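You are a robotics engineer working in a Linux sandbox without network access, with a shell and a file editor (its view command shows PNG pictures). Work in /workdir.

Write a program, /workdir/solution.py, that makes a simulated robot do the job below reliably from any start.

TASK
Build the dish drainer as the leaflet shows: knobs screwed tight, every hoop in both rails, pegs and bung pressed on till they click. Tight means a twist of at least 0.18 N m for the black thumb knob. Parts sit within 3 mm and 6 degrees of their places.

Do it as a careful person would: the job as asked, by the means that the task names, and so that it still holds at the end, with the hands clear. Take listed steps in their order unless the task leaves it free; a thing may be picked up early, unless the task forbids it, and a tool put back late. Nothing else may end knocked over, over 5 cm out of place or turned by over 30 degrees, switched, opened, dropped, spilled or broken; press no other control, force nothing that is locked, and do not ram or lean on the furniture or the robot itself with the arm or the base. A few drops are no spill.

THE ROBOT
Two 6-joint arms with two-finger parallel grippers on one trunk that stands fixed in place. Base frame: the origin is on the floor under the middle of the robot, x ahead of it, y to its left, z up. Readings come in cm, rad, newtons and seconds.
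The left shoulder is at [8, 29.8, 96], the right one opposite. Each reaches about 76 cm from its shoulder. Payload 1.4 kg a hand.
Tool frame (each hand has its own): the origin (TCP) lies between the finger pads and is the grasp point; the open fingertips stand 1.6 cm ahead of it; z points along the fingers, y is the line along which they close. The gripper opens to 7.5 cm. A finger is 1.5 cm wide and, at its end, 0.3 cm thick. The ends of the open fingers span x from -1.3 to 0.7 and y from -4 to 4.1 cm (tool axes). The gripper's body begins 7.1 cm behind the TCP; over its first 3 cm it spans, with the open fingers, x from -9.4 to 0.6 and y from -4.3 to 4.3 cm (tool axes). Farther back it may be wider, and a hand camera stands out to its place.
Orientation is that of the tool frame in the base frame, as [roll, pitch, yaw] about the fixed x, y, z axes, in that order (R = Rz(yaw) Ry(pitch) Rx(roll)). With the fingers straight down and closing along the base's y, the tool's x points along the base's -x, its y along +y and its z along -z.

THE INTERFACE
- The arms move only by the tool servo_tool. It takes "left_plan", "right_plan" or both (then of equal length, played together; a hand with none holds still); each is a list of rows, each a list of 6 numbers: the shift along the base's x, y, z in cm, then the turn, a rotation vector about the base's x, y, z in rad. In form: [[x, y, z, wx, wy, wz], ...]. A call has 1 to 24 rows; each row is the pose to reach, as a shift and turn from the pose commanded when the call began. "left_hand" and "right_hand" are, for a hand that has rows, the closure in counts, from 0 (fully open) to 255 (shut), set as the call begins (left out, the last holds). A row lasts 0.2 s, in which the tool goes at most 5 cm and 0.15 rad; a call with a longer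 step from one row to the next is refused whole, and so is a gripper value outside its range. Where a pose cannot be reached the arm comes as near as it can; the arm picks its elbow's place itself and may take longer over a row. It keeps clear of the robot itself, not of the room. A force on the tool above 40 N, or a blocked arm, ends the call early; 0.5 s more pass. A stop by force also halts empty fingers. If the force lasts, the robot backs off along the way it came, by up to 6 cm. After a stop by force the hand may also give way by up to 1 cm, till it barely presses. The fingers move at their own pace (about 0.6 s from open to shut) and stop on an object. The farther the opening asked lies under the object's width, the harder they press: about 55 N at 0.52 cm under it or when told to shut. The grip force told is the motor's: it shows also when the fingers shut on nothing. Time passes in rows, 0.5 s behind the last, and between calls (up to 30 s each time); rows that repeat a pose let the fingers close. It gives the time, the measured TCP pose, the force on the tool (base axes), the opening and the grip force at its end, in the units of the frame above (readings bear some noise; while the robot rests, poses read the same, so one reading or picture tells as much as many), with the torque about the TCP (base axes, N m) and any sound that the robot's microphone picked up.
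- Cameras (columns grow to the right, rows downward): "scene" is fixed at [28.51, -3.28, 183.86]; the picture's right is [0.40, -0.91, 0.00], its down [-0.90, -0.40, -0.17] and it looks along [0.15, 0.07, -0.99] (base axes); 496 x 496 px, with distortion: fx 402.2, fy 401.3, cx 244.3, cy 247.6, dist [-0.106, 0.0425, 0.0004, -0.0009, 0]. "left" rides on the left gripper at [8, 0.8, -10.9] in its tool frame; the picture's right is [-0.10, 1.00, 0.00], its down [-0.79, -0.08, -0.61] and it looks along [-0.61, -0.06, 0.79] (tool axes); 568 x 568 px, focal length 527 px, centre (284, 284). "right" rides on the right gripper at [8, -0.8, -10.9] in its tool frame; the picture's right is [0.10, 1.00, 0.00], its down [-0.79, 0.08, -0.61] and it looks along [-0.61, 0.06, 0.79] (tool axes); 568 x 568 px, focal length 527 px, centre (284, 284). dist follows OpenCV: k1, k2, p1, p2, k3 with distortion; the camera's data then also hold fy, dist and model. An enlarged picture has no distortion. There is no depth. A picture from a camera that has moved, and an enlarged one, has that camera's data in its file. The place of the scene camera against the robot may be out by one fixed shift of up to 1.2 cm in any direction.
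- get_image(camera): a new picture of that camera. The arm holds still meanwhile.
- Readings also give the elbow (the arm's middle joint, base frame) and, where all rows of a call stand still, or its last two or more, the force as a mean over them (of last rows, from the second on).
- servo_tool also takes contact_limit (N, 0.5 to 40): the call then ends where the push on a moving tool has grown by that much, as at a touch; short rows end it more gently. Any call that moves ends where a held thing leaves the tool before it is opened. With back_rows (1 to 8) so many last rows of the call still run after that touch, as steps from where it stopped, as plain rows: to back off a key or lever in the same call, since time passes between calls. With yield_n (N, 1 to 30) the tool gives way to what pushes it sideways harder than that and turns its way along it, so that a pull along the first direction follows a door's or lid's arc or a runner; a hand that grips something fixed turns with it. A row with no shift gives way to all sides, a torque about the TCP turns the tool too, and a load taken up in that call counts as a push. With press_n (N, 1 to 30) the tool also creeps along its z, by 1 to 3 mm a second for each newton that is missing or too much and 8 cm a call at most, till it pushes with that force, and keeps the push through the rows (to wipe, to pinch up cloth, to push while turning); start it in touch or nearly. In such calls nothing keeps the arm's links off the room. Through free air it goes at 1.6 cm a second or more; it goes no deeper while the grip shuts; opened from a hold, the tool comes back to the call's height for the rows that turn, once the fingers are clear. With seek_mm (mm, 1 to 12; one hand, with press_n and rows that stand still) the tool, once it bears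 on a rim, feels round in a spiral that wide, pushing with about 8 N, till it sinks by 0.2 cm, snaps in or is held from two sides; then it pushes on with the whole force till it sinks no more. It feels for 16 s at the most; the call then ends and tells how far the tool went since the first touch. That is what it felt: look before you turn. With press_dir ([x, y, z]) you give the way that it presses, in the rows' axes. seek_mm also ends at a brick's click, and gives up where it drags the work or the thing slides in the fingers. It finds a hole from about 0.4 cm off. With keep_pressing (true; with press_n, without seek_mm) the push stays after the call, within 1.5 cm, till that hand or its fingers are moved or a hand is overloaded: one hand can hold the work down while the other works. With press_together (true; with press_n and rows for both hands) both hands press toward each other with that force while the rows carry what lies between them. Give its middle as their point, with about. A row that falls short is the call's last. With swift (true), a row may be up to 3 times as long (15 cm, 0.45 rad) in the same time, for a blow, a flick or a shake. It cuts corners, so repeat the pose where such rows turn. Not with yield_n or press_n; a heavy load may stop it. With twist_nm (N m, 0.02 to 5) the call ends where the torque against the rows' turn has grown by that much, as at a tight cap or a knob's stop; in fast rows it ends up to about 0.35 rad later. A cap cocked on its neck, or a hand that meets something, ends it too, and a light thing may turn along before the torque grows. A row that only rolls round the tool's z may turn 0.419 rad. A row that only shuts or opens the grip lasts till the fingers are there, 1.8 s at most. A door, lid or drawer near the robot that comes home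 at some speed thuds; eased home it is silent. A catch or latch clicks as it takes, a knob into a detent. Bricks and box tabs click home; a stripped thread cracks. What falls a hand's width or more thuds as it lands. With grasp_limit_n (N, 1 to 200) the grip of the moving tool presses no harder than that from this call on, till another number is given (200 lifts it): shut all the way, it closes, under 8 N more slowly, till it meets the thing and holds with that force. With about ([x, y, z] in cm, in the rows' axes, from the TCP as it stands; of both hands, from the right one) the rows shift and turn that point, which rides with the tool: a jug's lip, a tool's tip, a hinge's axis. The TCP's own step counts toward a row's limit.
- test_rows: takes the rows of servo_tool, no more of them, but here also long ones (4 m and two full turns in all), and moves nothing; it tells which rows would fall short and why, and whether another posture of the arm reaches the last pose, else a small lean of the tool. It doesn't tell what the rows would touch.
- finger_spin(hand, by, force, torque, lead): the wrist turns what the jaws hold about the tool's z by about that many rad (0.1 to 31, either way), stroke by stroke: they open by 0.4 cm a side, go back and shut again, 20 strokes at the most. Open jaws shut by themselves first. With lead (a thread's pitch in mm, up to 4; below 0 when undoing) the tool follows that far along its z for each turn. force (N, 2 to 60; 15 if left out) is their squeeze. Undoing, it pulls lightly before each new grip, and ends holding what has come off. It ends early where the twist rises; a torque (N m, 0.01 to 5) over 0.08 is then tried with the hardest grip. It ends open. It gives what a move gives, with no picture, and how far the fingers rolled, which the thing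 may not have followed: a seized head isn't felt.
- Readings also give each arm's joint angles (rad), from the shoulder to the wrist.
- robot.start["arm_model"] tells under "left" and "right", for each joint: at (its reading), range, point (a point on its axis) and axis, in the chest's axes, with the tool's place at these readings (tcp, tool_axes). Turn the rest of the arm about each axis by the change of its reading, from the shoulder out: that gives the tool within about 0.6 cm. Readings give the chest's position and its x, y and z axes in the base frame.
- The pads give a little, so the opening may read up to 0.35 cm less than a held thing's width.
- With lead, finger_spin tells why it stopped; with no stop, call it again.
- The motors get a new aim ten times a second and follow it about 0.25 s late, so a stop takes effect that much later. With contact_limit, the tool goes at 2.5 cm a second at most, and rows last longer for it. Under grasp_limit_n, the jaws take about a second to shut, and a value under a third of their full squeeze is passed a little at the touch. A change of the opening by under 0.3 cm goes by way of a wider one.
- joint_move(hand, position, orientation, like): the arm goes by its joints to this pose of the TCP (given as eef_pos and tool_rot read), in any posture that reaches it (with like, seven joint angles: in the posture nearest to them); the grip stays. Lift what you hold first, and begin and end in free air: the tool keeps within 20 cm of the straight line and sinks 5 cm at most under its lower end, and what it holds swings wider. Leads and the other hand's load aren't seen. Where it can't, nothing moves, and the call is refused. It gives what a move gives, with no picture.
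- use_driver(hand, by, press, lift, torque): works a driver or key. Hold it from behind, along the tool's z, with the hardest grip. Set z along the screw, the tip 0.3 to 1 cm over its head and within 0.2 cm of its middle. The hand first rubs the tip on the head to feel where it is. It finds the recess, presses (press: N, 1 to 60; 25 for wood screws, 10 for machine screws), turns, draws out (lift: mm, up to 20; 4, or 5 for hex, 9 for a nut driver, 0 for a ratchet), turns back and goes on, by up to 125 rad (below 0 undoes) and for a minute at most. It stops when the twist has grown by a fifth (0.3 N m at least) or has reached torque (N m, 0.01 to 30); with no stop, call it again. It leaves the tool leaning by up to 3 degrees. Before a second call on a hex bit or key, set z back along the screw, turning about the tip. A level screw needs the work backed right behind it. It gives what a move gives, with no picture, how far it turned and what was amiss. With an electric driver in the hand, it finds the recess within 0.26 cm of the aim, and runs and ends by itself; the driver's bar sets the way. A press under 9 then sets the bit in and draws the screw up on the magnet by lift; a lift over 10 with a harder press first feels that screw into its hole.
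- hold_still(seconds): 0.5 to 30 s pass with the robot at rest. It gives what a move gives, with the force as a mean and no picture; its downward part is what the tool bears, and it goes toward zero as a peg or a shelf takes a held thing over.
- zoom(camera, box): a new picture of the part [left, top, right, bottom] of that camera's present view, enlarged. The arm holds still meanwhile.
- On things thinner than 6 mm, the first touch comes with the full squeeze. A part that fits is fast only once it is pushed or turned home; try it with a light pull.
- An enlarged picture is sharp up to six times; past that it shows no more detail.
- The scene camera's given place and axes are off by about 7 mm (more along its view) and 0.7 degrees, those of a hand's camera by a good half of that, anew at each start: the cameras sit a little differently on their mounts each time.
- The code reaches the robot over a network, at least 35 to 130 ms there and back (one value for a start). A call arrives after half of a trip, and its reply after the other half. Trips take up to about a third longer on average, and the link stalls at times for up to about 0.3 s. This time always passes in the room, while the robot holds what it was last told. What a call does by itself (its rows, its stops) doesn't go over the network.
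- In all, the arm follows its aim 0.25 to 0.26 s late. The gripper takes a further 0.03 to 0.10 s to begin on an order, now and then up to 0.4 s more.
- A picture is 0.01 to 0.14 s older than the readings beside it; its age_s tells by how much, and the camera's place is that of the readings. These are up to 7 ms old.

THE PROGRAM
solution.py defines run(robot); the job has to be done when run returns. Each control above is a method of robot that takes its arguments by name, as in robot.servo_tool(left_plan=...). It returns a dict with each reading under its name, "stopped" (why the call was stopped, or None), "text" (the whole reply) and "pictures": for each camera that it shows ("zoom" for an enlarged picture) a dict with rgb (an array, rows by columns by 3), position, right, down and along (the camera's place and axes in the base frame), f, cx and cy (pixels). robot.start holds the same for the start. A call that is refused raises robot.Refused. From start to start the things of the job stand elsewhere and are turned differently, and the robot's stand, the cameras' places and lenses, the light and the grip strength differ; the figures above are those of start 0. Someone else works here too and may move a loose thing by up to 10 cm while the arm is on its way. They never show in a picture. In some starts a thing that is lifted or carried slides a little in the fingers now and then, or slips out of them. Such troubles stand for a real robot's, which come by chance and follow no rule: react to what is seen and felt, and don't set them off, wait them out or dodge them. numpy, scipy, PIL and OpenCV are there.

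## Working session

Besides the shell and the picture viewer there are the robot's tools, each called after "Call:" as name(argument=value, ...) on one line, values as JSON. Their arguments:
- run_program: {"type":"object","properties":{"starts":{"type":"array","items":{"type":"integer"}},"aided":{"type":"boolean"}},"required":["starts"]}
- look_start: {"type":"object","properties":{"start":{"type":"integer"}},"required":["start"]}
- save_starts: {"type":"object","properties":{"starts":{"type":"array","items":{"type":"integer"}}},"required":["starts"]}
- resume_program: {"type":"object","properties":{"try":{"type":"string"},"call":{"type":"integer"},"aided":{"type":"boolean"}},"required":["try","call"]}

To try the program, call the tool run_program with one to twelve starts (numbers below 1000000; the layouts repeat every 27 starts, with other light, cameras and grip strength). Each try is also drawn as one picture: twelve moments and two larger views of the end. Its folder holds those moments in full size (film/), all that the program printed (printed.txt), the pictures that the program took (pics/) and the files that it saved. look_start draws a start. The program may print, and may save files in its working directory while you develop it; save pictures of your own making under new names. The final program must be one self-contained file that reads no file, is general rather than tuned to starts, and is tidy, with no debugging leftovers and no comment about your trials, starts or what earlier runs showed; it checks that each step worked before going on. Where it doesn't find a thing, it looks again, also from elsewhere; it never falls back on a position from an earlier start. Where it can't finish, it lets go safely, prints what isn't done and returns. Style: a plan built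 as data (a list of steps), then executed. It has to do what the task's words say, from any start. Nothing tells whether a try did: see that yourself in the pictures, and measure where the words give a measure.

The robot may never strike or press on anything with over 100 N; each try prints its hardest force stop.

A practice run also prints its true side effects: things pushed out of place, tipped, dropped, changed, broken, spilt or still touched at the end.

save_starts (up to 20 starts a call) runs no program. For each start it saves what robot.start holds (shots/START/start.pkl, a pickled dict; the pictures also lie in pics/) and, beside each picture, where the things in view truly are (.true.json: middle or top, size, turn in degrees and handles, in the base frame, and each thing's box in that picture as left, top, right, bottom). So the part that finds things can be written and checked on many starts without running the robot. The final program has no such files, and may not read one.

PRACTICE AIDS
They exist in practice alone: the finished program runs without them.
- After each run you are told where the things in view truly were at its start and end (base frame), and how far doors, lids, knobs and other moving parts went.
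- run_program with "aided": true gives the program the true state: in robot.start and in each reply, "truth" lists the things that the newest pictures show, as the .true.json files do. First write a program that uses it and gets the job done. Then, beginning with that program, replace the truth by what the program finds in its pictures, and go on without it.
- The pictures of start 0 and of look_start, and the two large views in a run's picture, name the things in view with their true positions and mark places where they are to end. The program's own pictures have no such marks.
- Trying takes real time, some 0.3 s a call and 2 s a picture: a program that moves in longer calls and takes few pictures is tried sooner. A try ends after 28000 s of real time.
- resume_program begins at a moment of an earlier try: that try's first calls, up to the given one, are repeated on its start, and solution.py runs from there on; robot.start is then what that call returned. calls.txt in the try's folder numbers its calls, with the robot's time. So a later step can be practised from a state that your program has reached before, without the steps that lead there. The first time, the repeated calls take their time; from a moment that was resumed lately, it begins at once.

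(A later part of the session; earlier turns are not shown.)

```bash
cd /workdir; ls; wc -l src/*.py dev/*.py exp/*.py; cat runs/012_start9/log.txt | tail -60; ls runs/012_start9
```

```text
build.py
dev
exp
pics
runs
shots
solution.py
src
start0
tmp
   150 src/a_geometry.py
   281 src/b_vision.py
   194 src/c_parts.py
   234 src/d_arm.py
   382 src/e_bench.py
   307 src/f_handling.py
    28 dev/draw.py
     9 dev/ed.py
    77 dev/harness.py
     7 dev/lib.py
    16 dev/m_base.py
    12 dev/m_close.py
    21 dev/m_rest.py
    34 dev/measure.py
    16 dev/mont.py
    14 dev/t.py
    11 dev/t_stock.py
    19 dev/util.py
    69 exp/core.py
    23 exp/e2.py
    42 exp/e3.py
    20 exp/e4.py
    14 exp/x1.py
     9 exp/x2.py
    15 exp/x3.py
     9 exp/x4.py
  2013 total
[129 p44 372s]   fit#1236 match knob s=0.77 n=28 at [ 24.95 -41.58  75.  ] d=[-0.09  0.03  0.09 -1.99  3.81 -4.05]
[129 p44 372s]   fit#1237 match knob s=0.97 n=28 at [ 25.62 -42.2   73.6 ] d=[-0.24  0.03  0.02 -1.66  0.73 -0.73]
[129 p44 372s]   fit#1238 match knob s=0.66 n=29 at [ 26.75 -41.42  75.09] d=[-0.34 -0.16  0.18  1.14  0.27 -8.64]
[129 p44 372s]   fit#1239 match knob s=0.55 n=41 at [ 26.   -39.87  75.11] d=[-0.45 -0.03  0.21  1.09  2.3   4.94]
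[129 p44 372s]   fit#1240 match knob s=0.57 n=39 at [ 26.76 -40.89  74.81] d=[ 0.17 -0.18 -0.1  -1.71  6.25 -8.95]
[129 p44 372s]   fit#1241 match knob s=0.58 n=39 at [ 25.33 -40.17  75.12] d=[ 0.07 -0.1   0.21  3.3   1.42 -2.46]
[129 p44 372s]   fit#1242 match knob s=0.54 n=39 at [ 25.48 -42.72  75.38] d=[ 0.12  0.02 -0.01 -2.24  2.04 -1.93]
[129 p44 372s]   fit#1243 match knob s=0.92 n=29 at [ 25.94 -41.01  74.05] d=[ 0.08 -0.27  0.47  0.42  0.22 -1.32]
[129 p44 372s]   fit#1244 match knob s=0.63 n=39 at [ 24.96 -41.42  74.64] d=[ 0.2   0.15 -0.27  3.55  2.07 -4.08]
[129 p44 372s]   fit#1245 match knob s=0.00 n=11 at [ 26.36 -42.45  74.81] d=[0. 0. 0. 0. 0. 0.]
[129 p44 372s]   fit#1246 match knob s=0.00 n=10 at [ 25.62 -42.2   73.6 ] d=[0. 0. 0. 0. 0. 0.]
[129 p44 372s]   fit#1247 match knob s=0.93 n=12 at [ 26.88 -41.4   75.06] d=[ 0.14  0.02 -0.03  1.44  1.31  3.16]
[129 p44 372s]   fit#1248 match knob s=0.75 n=17 at [ 26.   -39.83  75.02] d=[-0.    0.05 -0.09 -1.03  0.71  4.52]
[129 p44 372s]   fit#1249 match knob s=0.59 n=24 at [ 26.68 -40.57  74.69] d=[-0.08  0.32 -0.12  0.56  3.15 21.75]
[129 p44 372s]   fit#1250 match knob s=0.98 n=13 at [ 26.05 -40.99  73.99] d=[ 0.12  0.01 -0.07 -1.32  1.3  -0.18]
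[130 p44 374s] CHECKPOINT 130 
[130 p44 374s] EXAMINE peg@[ 33.52 -10.58  74.36] T2
[133 p45 385s]   fit#1251 match peg s=0.64 n=74 at [33.39 -9.89 74.14] d=[-0.02  0.05 -0.14  0.01  0.05  1.53]
[133 p45 385s]   fit#1252 match peg s=0.35 n=57 at [ 32.75 -11.79  76.15] d=[ 0.32  0.33  0.33 -0.   -0.01  5.32]
[133 p45 385s]   fit#1253 match peg s=0.24 n=63 at [36.15 -3.35 76.03] d=[ 0.26  0.2   0.21 -0.02  0.04 -2.71]
[133 p45 385s]   fit#1254 match peg s=0.15 n=63 at [35.14 -3.06 76.03] d=[ 1.05  0.11  0.21 -0.01  0.07 -7.8 ]
[133 p45 385s]   fit#1255 match peg s=0.13 n=60 at [ 31.36 -13.32  75.79] d=[ 0.51 -0.36 -0.03  0.02 -0.01  7.28]
[133 p45 385s]   fit#1256 match peg s=0.12 n=60 at [ 32.8  -13.77  75.87] d=[-0.82  0.23  0.05  0.   -0.04 -7.46]
[133 p45 385s]   fit#1257 match peg s=0.11 n=66 at [34.03 -5.63 75.7 ] d=[ 0.41 -0.07 -0.12 -0.    0.02 -8.39]
[133 p45 385s]   fit#1258 match peg s=0.13 n=64 at [37.76 -3.99 75.93] d=[-0.02  0.4   0.11 -0.03  0.03  3.72]
[133 p45 385s]   fit#1259 match peg s=0.60 n=74 at [ 33.32 -10.07  74.28] d=[-0.2   0.51 -0.08  2.22  0.34  1.84]
[133 p45 385s]   fit#1260 match peg s=0.62 n=74 at [33.44 -9.63 74.04] d=[ 0.05 -0.49 -0.15 -4.71 -0.45 -5.84]
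[133 p45 385s]   fit#1261 match peg s=0.62 n=74 at [33.38 -9.83 74.13] d=[ 0.63 -0.32 -0.07 -3.88 -7.7  -0.31]
[133 p45 385s]   fit#1262 match peg s=0.63 n=77 at [33.38 -9.86 74.06] d=[ 0.63  0.4  -0.14  2.94 -5.88 12.84]
[133 p45 385s]   fit#1263 match peg s=0.62 n=77 at [ 33.27 -10.23  74.3 ] d=[-0.12  0.4   0.1   2.31  1.55 -5.25]
[133 p45 385s]   fit#1264 match peg s=0.66 n=75 at [33.41 -9.85 74.08] d=[-0.62  0.41 -0.12  3.84  7.92 -2.55]
[133 p45 385s]   fit#1265 match peg s=0.63 n=74 at [33.45 -9.68 74.05] d=[-0.58 -0.17 -0.15 -1.87  6.08  9.61]
[133 p45 385s]   fit#1266 match peg s=0.61 n=74 at [33.34 -9.96 74.32] d=[-0.18 -0.12 -0.08 -2.92 -0.32 -5.92]
[133 p45 385s]   fit#1267 match peg s=0.62 n=74 at [ 33.3  -10.05  74.33] d=[ 0.42  0.16 -0.08 -1.3  -7.58 -2.81]
[133 p45 385s]   fit#1268 match peg s=0.54 n=77 at [ 33.15 -10.59  74.58] d=[ 0.27  0.37  0.14  0.74 -3.6  13.16]
[133 p45 385s]   fit#1269 match peg s=0.56 n=78 at [ 33.14 -10.69  74.62] d=[-0.39  0.63  0.18  2.26  1.32 -9.74]
[133 p45 385s]   fit#1270 match peg s=0.63 n=74 at [ 33.34 -10.04  74.27] d=[-0.83  0.91 -0.17  6.82  7.91 -2.74]
[133 p45 385s]   fit#1271 match peg s=0.61 n=74 at [ 33.33 -10.04  74.36] d=[-0.84  0.18 -0.05 -0.43  6.66 10.83]
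[133 p45 385s]   fit#1272 match peg s=0.66 n=75 at [33.4  -9.83 74.07] d=[-0.01  0.02 -0.01  0.2   0.15  0.05]
[133 p45 385s] SET_ASIDE peg@[33.39 -9.89 74.14] T0 [ 40. -30.  96.] 
[133 p45 385s] PICK peg@[33.39 -9.89 74.14] T0 move(right c=2.5 g=0.00 z0=[-0.  0. -1.] to [ 39.36 -30.24  74.28] x1=[-1.  0. -0.])
[136 p46 392s]   fit#1273 match peg s=0.72 n=75 at [ 33.39 -10.16  74.08] d=[ 0.   -0.27 -0.06  0.03 -0.06  0.68]
[138 p47 395s]   fit#1274 match peg s=0.69 n=89 at [ 33.52 -10.17  74.1 ] d=[ 0.13 -0.02  0.03  0.1  -0.11  0.24]
[141 p47 402s] PUT_DOWN right [ 39.36 -30.24  74.28]
[143 p48 406s]   fit#1275 check_hold peg s=0.51 n=61 at [ 39.19 -29.9   77.6 ] d=[ 0.14  0.    0.05 -0.   -0.48 -0.  ]
[143 p48 406s]   fit#1276 check_hold peg s=0.64 n=60 at [ 39.19 -29.91  77.68] d=[ 0.14 -0.    0.13 -0.03 -0.57 -0.  ]
[145 p48 412s] LET_GO right
[148 p48 420s] EXAMINE rail@[36.33  9.99 75.55] T96
[151 p49 428s]   fit#1277 match rail s=0.84 n=206 at [37.3   9.75 74.22] d=[ 0.08 -0.12 -0.07 -0.13 -1.38 -0.92]
[151 p49 428s]   fit#1278 match rail s=0.90 n=97 at [36.13  9.79 75.43] d=[-0.1   0.22 -0.05 -0.01  0.02 -0.89]
[151 p49 428s]   fit#1279 match rail s=0.49 n=202 at [38.14  9.74 75.4 ] d=[-0.68  0.47 -0.08 -0.01 -0.36 -0.88]
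[151 p49 428s]   fit#1280 match rail s=0.81 n=94 at [36.21  8.01 75.31] d=[-0.93  0.07 -0.18  0.03  0.07 -8.94]
[151 p49 428s]   fit#1281 match rail s=0.10 n=94 at [38.16  9.8  75.56] d=[ 0.11 -0.16  0.07  0.   -0.   -2.4 ]
[151 p49 428s]   fit#1282 match rail s=0.89 n=98 at [35.94  9.87 75.68] d=[ 1.49 -0.52  0.2  -0.04 -0.11 11.4 ]
[151 p49 428s]   fit#1283 match rail s=0.14 n=213 at [40.15 11.68 75.56] d=[ 0.17 -0.01  0.08  0.01 -0.03  1.45]
[151 p49 428s]   fit#1284 match rail s=0.09 n=193 at [38.92  7.36 74.42] d=[ 0.2  -0.11  0.14 -0.   -0.   -3.53]
[151 p49 428s]   fit#1285 match rail s=0.91 n=97 at [36.26  9.77 75.32] d=[-0.07 -0.22 -0.23 -0.09 -3.6   0.32]
[151 p49 428s]   fit#1286 match rail s=0.91 n=97 at [36.26  9.77 75.3 ] d=[ 0.   -0.01 -0.02  0.   -0.56  0.01]
[151 p49 428s] SET_ASIDE rail@[36.13  9.79 75.43] T90 [40. 30. 96.] 
[151 p49 428s] TROUBLE in set_aside the rail cannot be gripped where it lies
calls.txt
cp_130.pkl
film
film.png
log.pkl
log.txt
pics
printed.txt
solution.py
```

```bash
cd /workdir; cat src/a_geometry.py src/b_vision.py
```

```text
"""Builds the dish drainer of the leaflet with two arms and their hand cameras.

Lengths are in cm and poses are 4 x 4 matrices. The arms first calibrate
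themselves on the drainer's base; from then on every part is measured by fitting
its outline to a picture, before it is gripped, in the hand and in its place.
"""
import copy
import itertools
import math
from collections import namedtuple
from functools import cached_property, lru_cache

import cv2
import numpy as np
from scipy.ndimage import maximum_filter1d
from scipy.optimize import least_squares, linear_sum_assignment
from scipy.spatial import ConvexHull
from scipy.spatial.transform import Rotation

# ---------------------------------------------------------------- geometry

X, Y, Z = np.eye(3)
DEG = np.pi / 180
norm = np.linalg.norm


def rot(vector):
    return cv2.Rodrigues(np.asarray(vector, float))[0]


def rotvec(matrix):
    return cv2.Rodrigues(np.ascontiguousarray(matrix[:3, :3]))[0].ravel()


def pose(position=(0, 0, 0), rotation=np.eye(3)):
    result = np.eye(4)
    result[:3, :3], result[:3, 3] = rotation, position
    return result


def turn(vector, about=(0, 0, 0)):
    """The motion that turns by a rotation vector about a point."""
    rotation = rot(vector)
    return pose(about - rotation @ about, rotation)


def raised(T, height):
    return pose(Z * height) @ T


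def inv(T):
    return pose(-T[:3, :3].T @ T[:3, 3], T[:3, :3].T)


def apply(T, points):
    return np.asarray(points, float) @ T[:3, :3].T + T[:3, 3]


def unit(vector):
    return vector / (norm(vector, axis=-1, keepdims=True) + 1e-12)


def angle(a, b):
    return np.arccos(np.clip(unit(a) @ unit(b), -1, 1))


def swing(a, b):
    """The shortest rotation vector that takes direction a to direction b."""
    axis = np.cross(a, b)
    if norm(axis) < 1e-9:
        axis = np.cross(a, X if abs(a[0]) < 0.9 else Y)
    return unit(axis) * angle(a, b)


def change(start, end):
    """Shift and turn, in the outer axes, from one pose to another."""
    return np.r_[end[:3, 3] - start[:3, 3], rotvec(end[:3, :3] @ start[:3, :3].T)]


def changed(T, step):
    return pose(T[:3, 3] + step[:3], rot(step[3:]) @ T[:3, :3])


def between(start, end, shift=4.0, twist=0.14):
    """Evenly spaced poses after start, up to end."""
    step = change(start, end)
    count = int(max(norm(step[:3]) / shift, norm(step[3:]) / twist)) + 1
    return [changed(start, step * k / count) for k in range(1, count + 1)]


def downward(yaw=0.0, pitch=0.0, roll=0.0):
    """Tool axes with the fingers down; pitch leans the tips away from the camera."""
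    return rot(Z * yaw * DEG) @ rot(X * roll * DEG) @ rot(Y * (180 - pitch) * DEG)


def circle(radius, z, x=0.0, y=0.0, count=48):
    a = np.arange(count) * 2 * np.pi / count
    return np.c_[x + radius * np.cos(a), y + radius * np.sin(a), np.full(count, z)]


def grid(middle, half_x, half_y, step):
    xs, ys = (np.arange(-half, half + step / 2, step) for half in (half_x, half_y))
    return middle + np.stack(np.meshgrid(xs, ys, 0, indexing="ij"), -1).reshape(-1, 3)


class Solid:
    """A convex body: the hull of some points, with a coarser hull for quick tests."""

    def __init__(self, points, coarse=None):
        self.points = np.array(points, float)
        hull = ConvexHull(self.points if coarse is None else coarse)
        self.faces = np.unique(hull.equations.round(4), axis=0)
        self.middle = (self.points.min(0) + self.points.max(0)) / 2
        self.half = np.ptp(self.points, axis=0) / 2
        self.radius = norm(self.points - self.middle, axis=1).max()
        self.triangles = hull.points[hull.simplices]

    def distance(self, points):
        """How far points lie outside (negative inside); never too large."""
        return (points @ self.faces[:, :3].T + self.faces[:, 3]).max(-1)

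    def crossed(self, eye, points, margin, reach):
        """Which lines of sight meet the body within reach times their length."""
        rate = (points - eye) @ self.faces[:, :3].T + 1e-12
        at = (margin - self.faces[:, :3] @ eye - self.faces[:, 3]) / rate
        enter = np.where(rate < 0, at, 0).max(1)
        leave = np.where(rate > 0, at, np.inf).min(1)
        return np.maximum(enter, 0) < np.minimum(leave, reach)

    def skin(self, spacing):
        """Points spread over the surface."""
        found = [self.triangles.reshape(-1, 3)]
        for corners in self.triangles:
            n = int(norm(corners - np.roll(corners, 1, 0), axis=1).max() / spacing) + 1
            shares = [(i, j, n - i - j) for i in range(n + 1) for j in range(n + 1 - i)]
            found.append(np.array(shares) @ corners / n)
        found = np.vstack(found)
        return found[np.unique(np.floor(found / spacing), axis=0, return_index=True)[1]]


def lathe(profile, x=0.0, y=0.0):
    """A round body from (radius, height) pairs."""
    return Solid(*(np.vstack([circle(r, z, x, y, n) for r, z in profile]) for n in (48, 16)))


def block(xs, ys, zs):
    along = np.linspace(*ys, int(abs(ys[1] - ys[0]) / 4) + 2)
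    return Solid(list(itertools.product(xs, along, zs)))


# ---------------------------------------------------------------- pictures

Fit = namedtuple("Fit", "pose information support count")


def camera_of(picture):
    axes = np.array([picture[name] for name in ("right", "down", "along")]).T
    return pose(picture["position"], Rotation.from_matrix(axes).as_matrix())


class View:
    """A picture with the pose of its camera and the robot's own bodies in it."""

    def __init__(self, picture, camera, hidden_by=(), balance=1.0):
        self.raw, self.balance = picture["rgb"], balance
        self.f = picture["f"]
        self.centre = np.array([picture["cx"], picture["cy"]]) - 0.5
        self.size = np.array(self.raw.shape[1::-1])
        self.camera = camera
        self.hidden_by = list(hidden_by)
        self.cues = {}

    @cached_property
    def rgb(self):
        return cv2.GaussianBlur((self.raw * self.balance).astype(np.float32), (0, 0), 0.7)

    @property
    def eye(self):
        return self.camera[:3, 3]

    def depth(self, points):
        return (points - self.eye) @ self.camera[:3, 2]

    def project(self, points):
        local = (points - self.eye) @ self.camera[:3, :3]
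        return local[..., :2] / np.maximum(local[..., 2:], 0.1) * self.f + self.centre

    def ray(self, pixels):
        flat = (np.asarray(pixels) - self.centre) / self.f
        return flat @ self.camera[:3, :2].T + self.camera[:3, 2]

    def at_height(self, pixels, z):
        ray = self.ray(pixels)
        return self.eye + ray * (z - self.eye[2]) / np.minimum(ray[..., 2:], -1e-3)

    def shows(self, points, border=3):
        pixels = self.project(points)
        return ((pixels > border) & (pixels < self.size - 1 - border)).all(-1)

    def cue(self, name):
        """A picture in which the named material is brighter than its surroundings."""
        if name not in self.cues:
            r, g, b = cv2.split(np.log(self.rgb + 12))
            self.cues[name] = {
                "any": lambda: cv2.merge([r, g, b]),
                "light": lambda: (2 * r + g + b) / 4,
                "dark": lambda: -np.maximum(r, b),
                "wood": lambda: 0.8 * r - 0.6 * b,
                "teal": lambda: g - 0.4 * r - 0.6 * b,
                "red": lambda: (r - g) / 2,
                "blue": lambda: (b - r) / 2,
                "grey": lambda: -abs(r - b) / 2,
            }[name]()
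        return self.cues[name]

    def colours(self, points):
        u, v = np.clip(self.project(points).round().astype(int), 0, self.size - 1).T
        return self.rgb[v, u]

    def whitening(self, points):
        """The gains that take the colour cast out of points that are known to be white."""
        seen = self.shows(points) & ~hidden(self.eye, points, self.hidden_by)
        white = np.median(self.colours(points[seen]), axis=0) if seen.any() else np.ones(3)
        return white.mean() / white

    def has_colour(self, name, points):
        """Whether the picture has the colour of the named material at each point."""
        r, g, b = np.log(self.colours(points) + 12).T
        usual = np.log(np.median(self.rgb[:self.size[1] * 2 // 3:8, ::8].max(2)) + 12)
        return self.shows(points, 0) & {
            "wood": (r - b > 0.35) & (r - g < 0.55),
            "teal": (g - r > 0.35) & (b - g < 0.14),
            "red": r - g > 0.65,
            "black": (np.maximum(r, b) < usual - 0.3) & (abs(r - b) < 0.4),
            None: True,
        }[name]

    def edge_maps(self, cue, reach):
        """For twelve directions, at half size: whether the cue falls that way within reach."""
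        if (cue, reach) not in self.cues:
            image = cv2.GaussianBlur(self.cue(cue), (0, 0), 0.5 + reach / 12)
            du, dv = (cv2.Sobel(image, -1, *order).reshape(*image.shape[:2], -1) / -4
                      for order in ((1, 0), (0, 1)))
            maps = np.zeros((12, *(self.size[::-1] + 1) // 2), np.uint8)
            for k, (c, s, _) in enumerate(circle(1, 0, count=12).tolist()):
                fall, aside = du * c + dv * s, abs(du * s - dv * c).max(2)
                fall = np.maximum((abs(fall) if cue == "any" else fall).max(2) - 1.5 * aside, 0)
                weight = (255 * fall ** 2 / (fall ** 2 + 0.07 ** 2)).astype(np.uint8)
                weight = cv2.dilate(weight, np.ones((2 * reach + 1,) * 2, np.uint8))
                maps[k, 1:-1, 1:-1] = cv2.blur(weight, (reach | 1,) * 2)[::2, ::2][1:-1, 1:-1]
            self.cues[cue, reach] = maps
        return self.cues[cue, reach]

    def unbounded(self):
        """The same camera with no border to its picture and nothing in its way."""
        wide = copy.copy(self)
        wide.centre, wide.size, wide.hidden_by = self.centre + 3000, self.size + 6000, []
        return wide

    def box_round(self, points, least=0):
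        """The square part of the picture that shows the points."""
        pixels = self.project(np.asarray(points))
        side = min(max(np.ptp(pixels, axis=0).max(), least, self.size[0] / 6), self.size.min())
        corner = np.clip((pixels.min(0) + pixels.max(0) - side) / 2, 0, self.size - side).astype(int)
        return [*corner.tolist(), *(corner + int(side)).tolist()]

    def sample(self, image, pixels):
        pixels = pixels.astype(np.float32)
        return cv2.remap(image, pixels[..., 0], pixels[..., 1], cv2.INTER_LINEAR,
                         borderMode=cv2.BORDER_REPLICATE)

    def edges_near(self, cue, pixels, normals, span, keep=4):
        """Offsets along each normal, and weights, of the edges where the cue falls."""
        line = pixels[:, None] + normals[:, None] * np.arange(-span - 2, span + 3)[:, None]
        side = normals[:, None, ::-1] * [1.2, -1.2]
        colour, value = (sum(self.sample(image, line + side * k) for k in (-1, 0, 1)) / 3
                         for image in (self.rgb, self.cue(cue)))
        slope = norm(colour[:, :-2] - colour[:, 2:], axis=2)
        left, mid, right = slope[:, :-2], slope[:, 1:-1], slope[:, 2:]
        offset = 0.5 * (left - right) / np.minimum(left - 2 * mid + right, -1e-6)
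        offset = np.clip(offset, -1, 1) + np.arange(-span, span + 1)
        fall = value[:, 1:-3] - value[:, 3:-1]
        fall = norm(fall, axis=2) / 1.5 if cue == "any" else np.maximum(fall, 0)
        fall = fall * ((mid >= left) & (mid > right))
        weight = fall ** 2 / (fall ** 2 + 0.06 ** 2)
        weight *= fall / (maximum_filter1d(fall, 9, axis=1) + 1e-6)
        best = np.argsort(-weight, axis=1)[:, :keep]
        return np.take_along_axis(offset, best, 1), np.take_along_axis(weight, best, 1)


def hidden(eye, points, bodies, reach=1.0):
    """Which points are covered by bodies, given as (solid, pose, margin)."""
    covered = np.zeros(len(points), bool)
    sight = unit(points - eye)
    for solid, T, margin in bodies:
        to_middle = apply(T, solid.middle) - eye
        off_line = to_middle @ to_middle - (sight @ to_middle) ** 2
        near = (off_line < (solid.radius + margin + 0.1) ** 2) & ~covered
        if near.any():
            back = inv(T)
            covered[near] = solid.crossed(apply(back, eye), apply(back, points[near]),
                                          margin, reach)
    return covered


def outline(view, points):
    """Samples of the outline of a convex set of points: places and outward normals."""
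    points = points[view.depth(points) > 1.5]
    nothing = np.zeros((0, 3)), np.zeros((0, 2))
    if len(points) < 3:
        return nothing
    pixels = view.project(points)
    if (pixels.max(0) < 0).any() or (pixels.min(0) > view.size).any():
        return nothing
    first = cv2.convexHull(pixels.astype(np.float32), returnPoints=False).ravel()
    second = np.roll(first, -1)
    sides = pixels[second] - pixels[first]
    ends = np.r_[0, np.cumsum(norm(sides, axis=1))]
    count = int(2.5 * np.sqrt(ends[-1]) + ends[-1] / 30) + 1
    at = (np.arange(count) + 0.5) * ends[-1] / count
    k = np.searchsorted(ends, at) - 1
    share = (at - ends[k]) / (ends[k + 1] - ends[k])
    a, b = points[first[k]], points[second[k]]
    share = share * view.depth(a) / (share * view.depth(a) + (1 - share) * view.depth(b))
    places = a + (b - a) * share[:, None]
    keep = view.shows(places)
    return places[keep], unit(sides[k][keep, ::-1] * [1, -1])


def edge_evidence(shape, T, frame, spread, views, bodies):
    """For each edge sample: pixels per unit of motion in frame, and the edges near it."""
    gains, offsets, weights = [np.zeros((0, 6))], [np.zeros((0, 4))], [np.zeros((0, 4))]
    for view in views:
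        places, normals, cues = shape.visible_edges(T, view, bodies)
        pixels = view.project(places)
        slope = -(normals * (pixels - view.centre)).sum(1)
        push = np.c_[normals * view.f, slope] / view.depth(places)[:, None]
        push = push @ view.camera[:3, :3].T @ frame[:3, :3]
        gain = np.c_[push, np.cross(apply(inv(frame), places), push)]
        for cue in np.unique(cues):
            mine = cues == cue
            span = int(min(6 + 3 * np.median(norm(gain[mine] * spread, axis=1)), 110))
            offset, weight = view.edges_near(cue, pixels[mine], normals[mine], span)
            gains.append(gain[mine])
            offsets.append(offset)
            weights.append(weight)
    return np.vstack(gains), np.vstack(offsets), np.vstack(weights)


def settle_on_edges(gains, offsets, weights, starts, widths, mean):
    """Pulls each start (in units of the prior) onto the edges; returns the best one."""
    x = starts
    outer = (gains[:, :, None] * gains[:, None]).reshape(-1, 36)
    for width in widths:
        miss = offsets - (x @ gains.T)[..., None]
        match = weights * np.exp(-0.5 * (miss / width) ** 2)
        share = match / (match.sum(2, keepdims=True) + 0.2) / (2.5 * width) ** 2
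        information = (share.sum(2) @ outer).reshape(-1, 6, 6)
        pull = (share * offsets).sum(2) @ gains + mean
        x = np.linalg.solve(information + np.eye(6), pull[..., None])[..., 0]
    best = np.argmax(match.max(2).sum(1) - ((x - mean) ** 2).sum(1))
    return x[best], information[best], match[best].max(1).mean()


def fit(shape, guess, views, spread, bodies=(), frame=None):
    """Moves a shape from a guess onto the edges in the views.

    spread says how far the guess may be off, along and about the axes of frame
    (by default the world's axes at the shape's origin). The support of the result
    is the share of the expected edges that the pictures confirm.
    """
    frame = pose(guess[:3, 3]) if frame is None else frame
    spread = np.array(spread, float) * [1, 1, 1, DEG, DEG, DEG]
    total, T = np.zeros(6), guess
    for scale in (1.0, 0.15, 0.0, 0.0):
        gains, offsets, weights = edge_evidence(shape, T, frame, spread * scale, views, bodies)
        if len(gains) < 12:
            return Fit(guess, np.zeros((6, 6)), 0.0, len(gains))
        gains = gains * spread
        starts = np.zeros((1, 6))
        if scale:
            starts = np.r_[starts, np.random.default_rng(0).normal(0, 1.2 * scale, (47, 6))]
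        widest = max(2.0, 0.5 * scale * np.median(norm(gains, axis=1)))
        widths = np.r_[np.geomspace(widest, 1.0, 9), 1.0]
        x, information, support = settle_on_edges(gains, offsets, weights, starts, widths, -total)
        total += x
        step = x * spread
        T = frame @ pose(step[:3], rot(step[3:])) @ inv(frame) @ T
        frame = frame @ pose(step[:3])
    return Fit(T, information / np.outer(spread, spread), support, len(gains))


def search(shape, view, stances, places, slack, keep=4):
    """The poses, of all stances at all places, whose edges the view confirms best.

    A stance is a pose that is shifted by a place; edges may be off by slack.
    """
    middle = places[norm(places - places.mean(0), axis=1).argmin()]
    reach = int(np.clip(round(slack * view.f / view.depth(middle)), 1, 24))
    bare = view.unbounded()
    shifts = ((places - middle) @ view.camera[:3, :3]).astype(np.float32)
    found = []
    for stance in stances:
        points, normals, cues = shape.visible_edges(pose(middle) @ stance, bare, [])
        if len(points) < 12:
            continue
        points = ((points - view.eye) @ view.camera[:3, :3]).astype(np.float32)
        ways = np.round(np.arctan2(normals[:, 1], normals[:, 0]) * 6 / np.pi).astype(int) % 12
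        tried = np.arange(len(places))
        for count, survivors in ((24, 80), (200, 12)):
            chosen = np.zeros(len(points), bool)
            chosen[np.linspace(0, len(points) - 1, count).astype(int)] = True
            scores = np.zeros(len(tried))
            for cue in np.unique(cues[chosen]):
                mine = chosen & (cues == cue)
                local = points[mine] + shifts[tried, None]
                pixels = local[..., :2] / np.maximum(local[..., 2:], 1) * view.f + view.centre
                u, v = np.moveaxis((np.clip(pixels + 1, 0, view.size - 1) / 2).astype(int), -1, 0)
                scores += view.edge_maps(cue, reach)[ways[mine], v, u].sum(1) / (255 * chosen.sum())
            best = np.argsort(-scores)[:survivors]
            tried, scores = tried[best], scores[best]
        found += [(score, k, stance) for score, k in zip(scores, tried)]
    poses = []
    for _, k, stance in sorted(found, key=lambda entry: -entry[0])[:300]:
        T = pose(places[k]) @ stance
        steps = (change(T, other) for other in poses)
        if len(poses) < keep and all(norm(s[:3]) > 4 * slack or norm(s[3:]) > 0.7 for s in steps):
            poses.append(T)
    return poses
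```

```bash
cd /workdir; cat src/c_parts.py
```

```text
# ---------------------------------------------------------------- shapes

Edge = namedtuple("Edge", "points cue facing merges", defaults=(None, False))


class Shape:
    """Convex solids, and the outlines by which they are known in a picture."""

    def __init__(self, solids, edges=(), cue=None):
        self.solids = solids
        self.edges = [Edge(s.points, cue, merges=True) for s in solids if cue] + list(edges)
        self.radius = max(norm(s.points, axis=1).max() for s in solids)

    @cached_property
    def skin(self):
        return np.vstack([s.skin(min(0.25 + s.radius / 20, 1.5)) for s in self.solids])

    def bodies(self, T, margin=0.0):
        return [(solid, T, margin) for solid in self.solids]

    def visible_edges(self, T, view, bodies):
        """The edges that a view shows: places, outward normals and cues."""
        eye = apply(inv(T), view.eye)
        places, normals, cues = [np.zeros((0, 3))], [np.zeros((0, 2))], []
        for edge in self.edges:
            if edge.facing is not None and unit(eye - edge.points.mean(0)) @ edge.facing < 0.15:
                continue
            points, across = outline(view, apply(T, edge.points))
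            if len(points):
                others = [(s, T, -0.02) for s in self.solids if s.points is not edge.points]
                keep = ~hidden(view.eye, points, others, 9.0 if edge.merges else 0.998)
                places.append(points[keep])
                normals.append(across[keep])
                cues += [edge.cue] * keep.sum()
        places, normals = np.vstack(places), np.vstack(normals)
        keep = ~hidden(view.eye, places, view.hidden_by + list(bodies))
        return places[keep], normals[keep], np.array(cues, str)[keep]


def rounded(half_x, half_y, radius, z):
    return np.vstack([circle(radius, z, x * (half_x - radius), y * (half_y - radius), 32)
                      for x in (1, -1) for y in np.linspace(-1, 1, 9)])


FLOOR, RIM, STUD_TOP, PIN_TOP, RING_TOP, DRAIN_TOP = 0.62, 1.55, 3.72, 2.0, 1.82, 1.42
HALF_WIDTH, HALF_LENGTH = 9.8, 19.8
STUDS = [(5, 17), (-5, 17), (5, -6), (-5, -6)]
PINS = [(0, -10.8), (-5.8, -10.8), (-5.8, -16.5)]
RING, DRAIN = (5.18, -14.6), (-0.6, -16.8)
HOOP_HOLES = [-7.5, -4.5, -1.5, 1.5, 4.5, 7.5]


def base_shape():
    a, b = HALF_WIDTH, HALF_LENGTH
    posts = [lathe([(0.3, FLOOR), (0.3, STUD_TOP - 0.15), (0.18, STUD_TOP)], *at) for at in STUDS]
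    posts += [lathe([(0.49, FLOOR), (0.49, PIN_TOP - 0.14), (0.35, PIN_TOP)], *at) for at in PINS]
    posts += [lathe([(3.25, FLOOR), (3.25, RING_TOP)], *RING),
              lathe([(1.4, FLOOR), (1.4, DRAIN_TOP)], *DRAIN)]
    walls = [block((s * (a - 0.4), s * a), (1 - b, b - 1), (0, RIM)) for s in (1, -1)]
    walls += [block((1 - a, a - 1), (s * (b - 0.4), s * b), (0, RIM)) for s in (1, -1)]
    edges = [Edge(np.r_[rounded(a, b, 1.6, RIM), rounded(a, b, 1.6, 0.44)], "light"),
             Edge(circle(2.97, RING_TOP, *RING), "any"), Edge(circle(0.93, DRAIN_TOP, *DRAIN), "dark")]
    return Shape(posts + walls, edges + [Edge(post.points, "dark") for post in posts])


BASE = base_shape()
WHITE_FLOOR = grid(np.array([0, 4, FLOOR]), 7, 12, 1.0)

# Sections through a finger: z, its two ends in x, its two faces outward from the pad.
FINGER = [(1.6, 0.53, -0.71, 0, 0.24), (1.3, 0.53, -0.96, 0, 0.32), (-1.09, 0.53, -2.99, 0.06, 0.75),
          (-4.88, 0.53, -6.18, 0.3, 2.26), (-5.5, 0.53, -8.89, 1.31, 2.58)]
PALM = block((-9.4, 0.7), (-6.5, 6.5), (-10.5, -5.3))
WRIST = lathe([(4.3, -21), (4.3, -10)], x=-4.3)
WRIST_MOTORS = Shape([block((-10, 4), (-4, 4), (-4, 11))])
LINK = block((-4.5, 4.5), (-4.5, 4.5), (-5, 30))
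CAMERA = Solid([(x, y, z) for y in (-3.2, 3.2)
                for x, z in ((9.8, -9.5), (6.2, -12.3), (11.5, -11.7), (8, -14.8), (0, -15), (0, -12.5))])


@lru_cache(maxsize=64)
def hand_shape(opening):
    fingers = [Solid([(x, side * (opening / 2 + y), z) for z, *s in piece for x in s[:2] for y in s[2:]])
               for side in (1, -1) for piece in (FINGER[:3], FINGER[2:])]
    return Shape(fingers + [PALM], [Edge(f.points, "dark", merges=True) for f in fingers])


class Assembly:
    """Shapes that are fixed to each other, given as (shape, pose)."""

    def __init__(self, members):
        self.members = members

    def visible_edges(self, T, view, bodies):
        found = []
        for shape, at in self.members:
            others = [body for other, there in self.members if there is not at
                      for body in other.bodies(T @ there, -0.03)]
            found.append(shape.visible_edges(T @ at, view, others + list(bodies)))
        return [np.concatenate(column) for column in zip(*found)]


ROUND = 24
FINGERTIP = FINGER[0][0]
Grip = namedtuple("Grip", "tool point width cost")


def pinches(point, width, depth, cost=0.0, yaw=0, roll=0):
    """Grips on a point of a part, all round the closing line; the tips pass it by depth."""
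    return [Grip(pose(point, downward(yaw, pitch, roll)) @ pose(Z * (depth - FINGERTIP)),
                 np.array(point, float), width, cost + abs(pitch) / 30)
            for pitch in np.arange(-180, 180, 7.5)]


class Part(Shape):
    """A loose thing. It stands along z as it is mounted, and looks the same in so many turns.

    rests are the rotation vectors, in degrees, by which it can lie on a table.
    """

    def __init__(self, name, colour, turns, rests, grips, solids, edges=(), cue=None):
        super().__init__(solids, edges, cue)
        self.name, self.colour, self.turns, self.grips = name, colour, turns, grips
        self.points = np.vstack([solid.points for solid in solids])
        self.middle = (self.points.min(0) + self.points.max(0)) / 2
        self.inner = np.vstack([0.75 * s.skin(s.radius / 3) + 0.25 * s.middle for s in solids])
        arms = self.inner - self.middle
        self.leverage = np.array([norm(np.cross(arms, axis), axis=1).mean() for axis in (X, Y, Z)])
        self.rests = [self.standing(rot(np.multiply(rest, DEG))) for rest in rests]

    def standing(self, rotation):
        """The pose with this rotation that lies on z = 0, its middle over the origin."""
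        return pose([*-(rotation @ self.middle)[:2], -(self.points @ rotation[2]).min()], rotation)

    def alike(self, T):
        return [T @ turn(Z * 2 * np.pi * k / self.turns) for k in range(self.turns)]

    def stances(self, step):
        """Each way of lying, turned in steps that move its ends by about step."""
        found = []
        for rest in self.rests:
            turns = self.turns if abs(rest[2, 2]) > 0.99 else 1
            extent = norm(apply(rest, self.points)[:, :2], axis=1).max()
            count = 1 if turns == ROUND else int(2 * np.pi * extent / step / turns) + 1
            found += [turn(Z * 2 * np.pi * k / count / turns) @ rest for k in range(count)]
        return found


def wire(a, b, radius):
    along = pose(a, rot(swing(Z, b - a)))
    return Solid(*(apply(along, np.r_[circle(radius, 0, count=n), circle(radius, norm(b - a), count=n)])
                   for n in (24, 8)))


def hoop_solids():
    side = np.array([(5, 0, 0)] + [(2.8 + 2.2 * np.cos(a), 0, 7.8 + 2.2 * np.sin(a))
                                   for a in np.linspace(0, np.pi / 2, 5)])
    line = np.r_[side, side[::-1] * [-1, 1, 1]]
    return [wire(a, b, 0.26) for a, b in zip(line, line[1:])]


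def fin(turned):
    return Solid(apply(turn(Z * turned), [(x, y, z) for half, z in ((2.1, 0), (2.49, 0.4), (2.49, 7.2))
                                          for x in (half, -half) for y in (0.14, -0.14)]))


RAIL = Part("rail", "wood", 2, [0 * X, 90 * X],
            [grip for x in (0, -3, 3) for grip in pinches((x, 0, 1.1), 2.4, 0.65, abs(x) / 2)],
            [Solid(list(itertools.product(np.linspace(-12.8, 12.8, 9), (-1.2, 1.2), (0, 2))))],
            [Edge(circle(0.3, 2, x), "dark", Z) for x in (-11.5, *HOOP_HOLES, 11.5)], "wood")
KNOB = Part("knob", "black", ROUND, [0 * Y, 87 * Y, 180 * Y], pinches((0, 0, 1.15), 2.7, 0.7),
            [lathe([(0.98, 0.4), (1.36, 0.65), (1.36, 1.63), (1.21, 1.8)]), lathe([(0.98, 0), (0.98, 0.5)])],
            [Edge(circle(0.35, 0), "dark", -Z)], "dark")
BUNG = Part("bung", "red", ROUND, [0 * Y, 62 * Y, 90 * Y, 180 * Y], pinches((0, 0, 1.4), 2.6, 0.35),
            [lathe([(1.3, 0.86), (1.3, 1.8), (1.14, 2.0)]), lathe([(0.77, 0), (0.93, 0.16), (0.93, 0.96)])],
            cue="red")
HOOP = Part("hoop", None, 2, [90 * X],
            pinches((0, 0, 10), 0.5, 1.0, roll=22) + pinches((0, 0, 10), 0.5, 1.0, roll=-22),
            hoop_solids(), cue="any")
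CUP = Part("cup", None, ROUND, [0 * Y, 90 * Y], pinches((0, 0, 6.6), 5.8, 1.4),
           [lathe([(2.9, 0), (2.9, 8)])], [Edge(circle(2.9, 8), "grey", Z), Edge(circle(2.68, 8), "dark", Z)], "any")
DIVIDER = Part("divider", "teal", 4, [0 * Y, 63.64 * (X + Y)], pinches((0, 0, 8.7), 1.4, 0.9),
               [fin(0), fin(np.pi / 2), lathe([(0.69, 7), (0.69, 9.65), (0.54, 9.8)])], cue="teal")
PEG = Part("peg", "teal", ROUND, [0 * Y, 95 * Y], pinches((0, 0, 7.5), 1.4, 1.4) + pinches((0, 0, 6), 1.46, 0.4, 2),
           [lathe([(0.79, 1.5), (0.68, 8.9), (0.46, 9.4)]), lathe([(1.5, 0), (1.5, 0.45), (0.79, 1.7)])],
           cue="teal")
STAND = Part("hoop stand", "wood", 2, [0 * X], [],
             [block((x - 1.05, x + 1.05), (-13.8, 13.8), (0.3, 2.6)) for x in (-5, 5)]
             + [block((-6.2, 6.2), (-13.8, 13.8), (0, 0.4))], cue="wood")
STAND_SLOTS = [pose((0, y, 0.4)) for y in (-11.5, -6.9, -2.3, 2.3, 6.9, 11.5)]
SHEET = np.array([(x, y, z) for x, z in ((0, 0.2), (15, 26.3)) for y in np.linspace(-21, 21, 9)])
LEAFLET = Shape([Solid(np.r_[SHEET, SHEET * [1, 1, 0]])], [Edge(SHEET, "light")])
MAT = Shape([block((-18.1, 18.1), (-41.1, 41.1), (-40, 0))], [Edge(rounded(18.1, 41.1, 2.5, 0), "blue")])
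```

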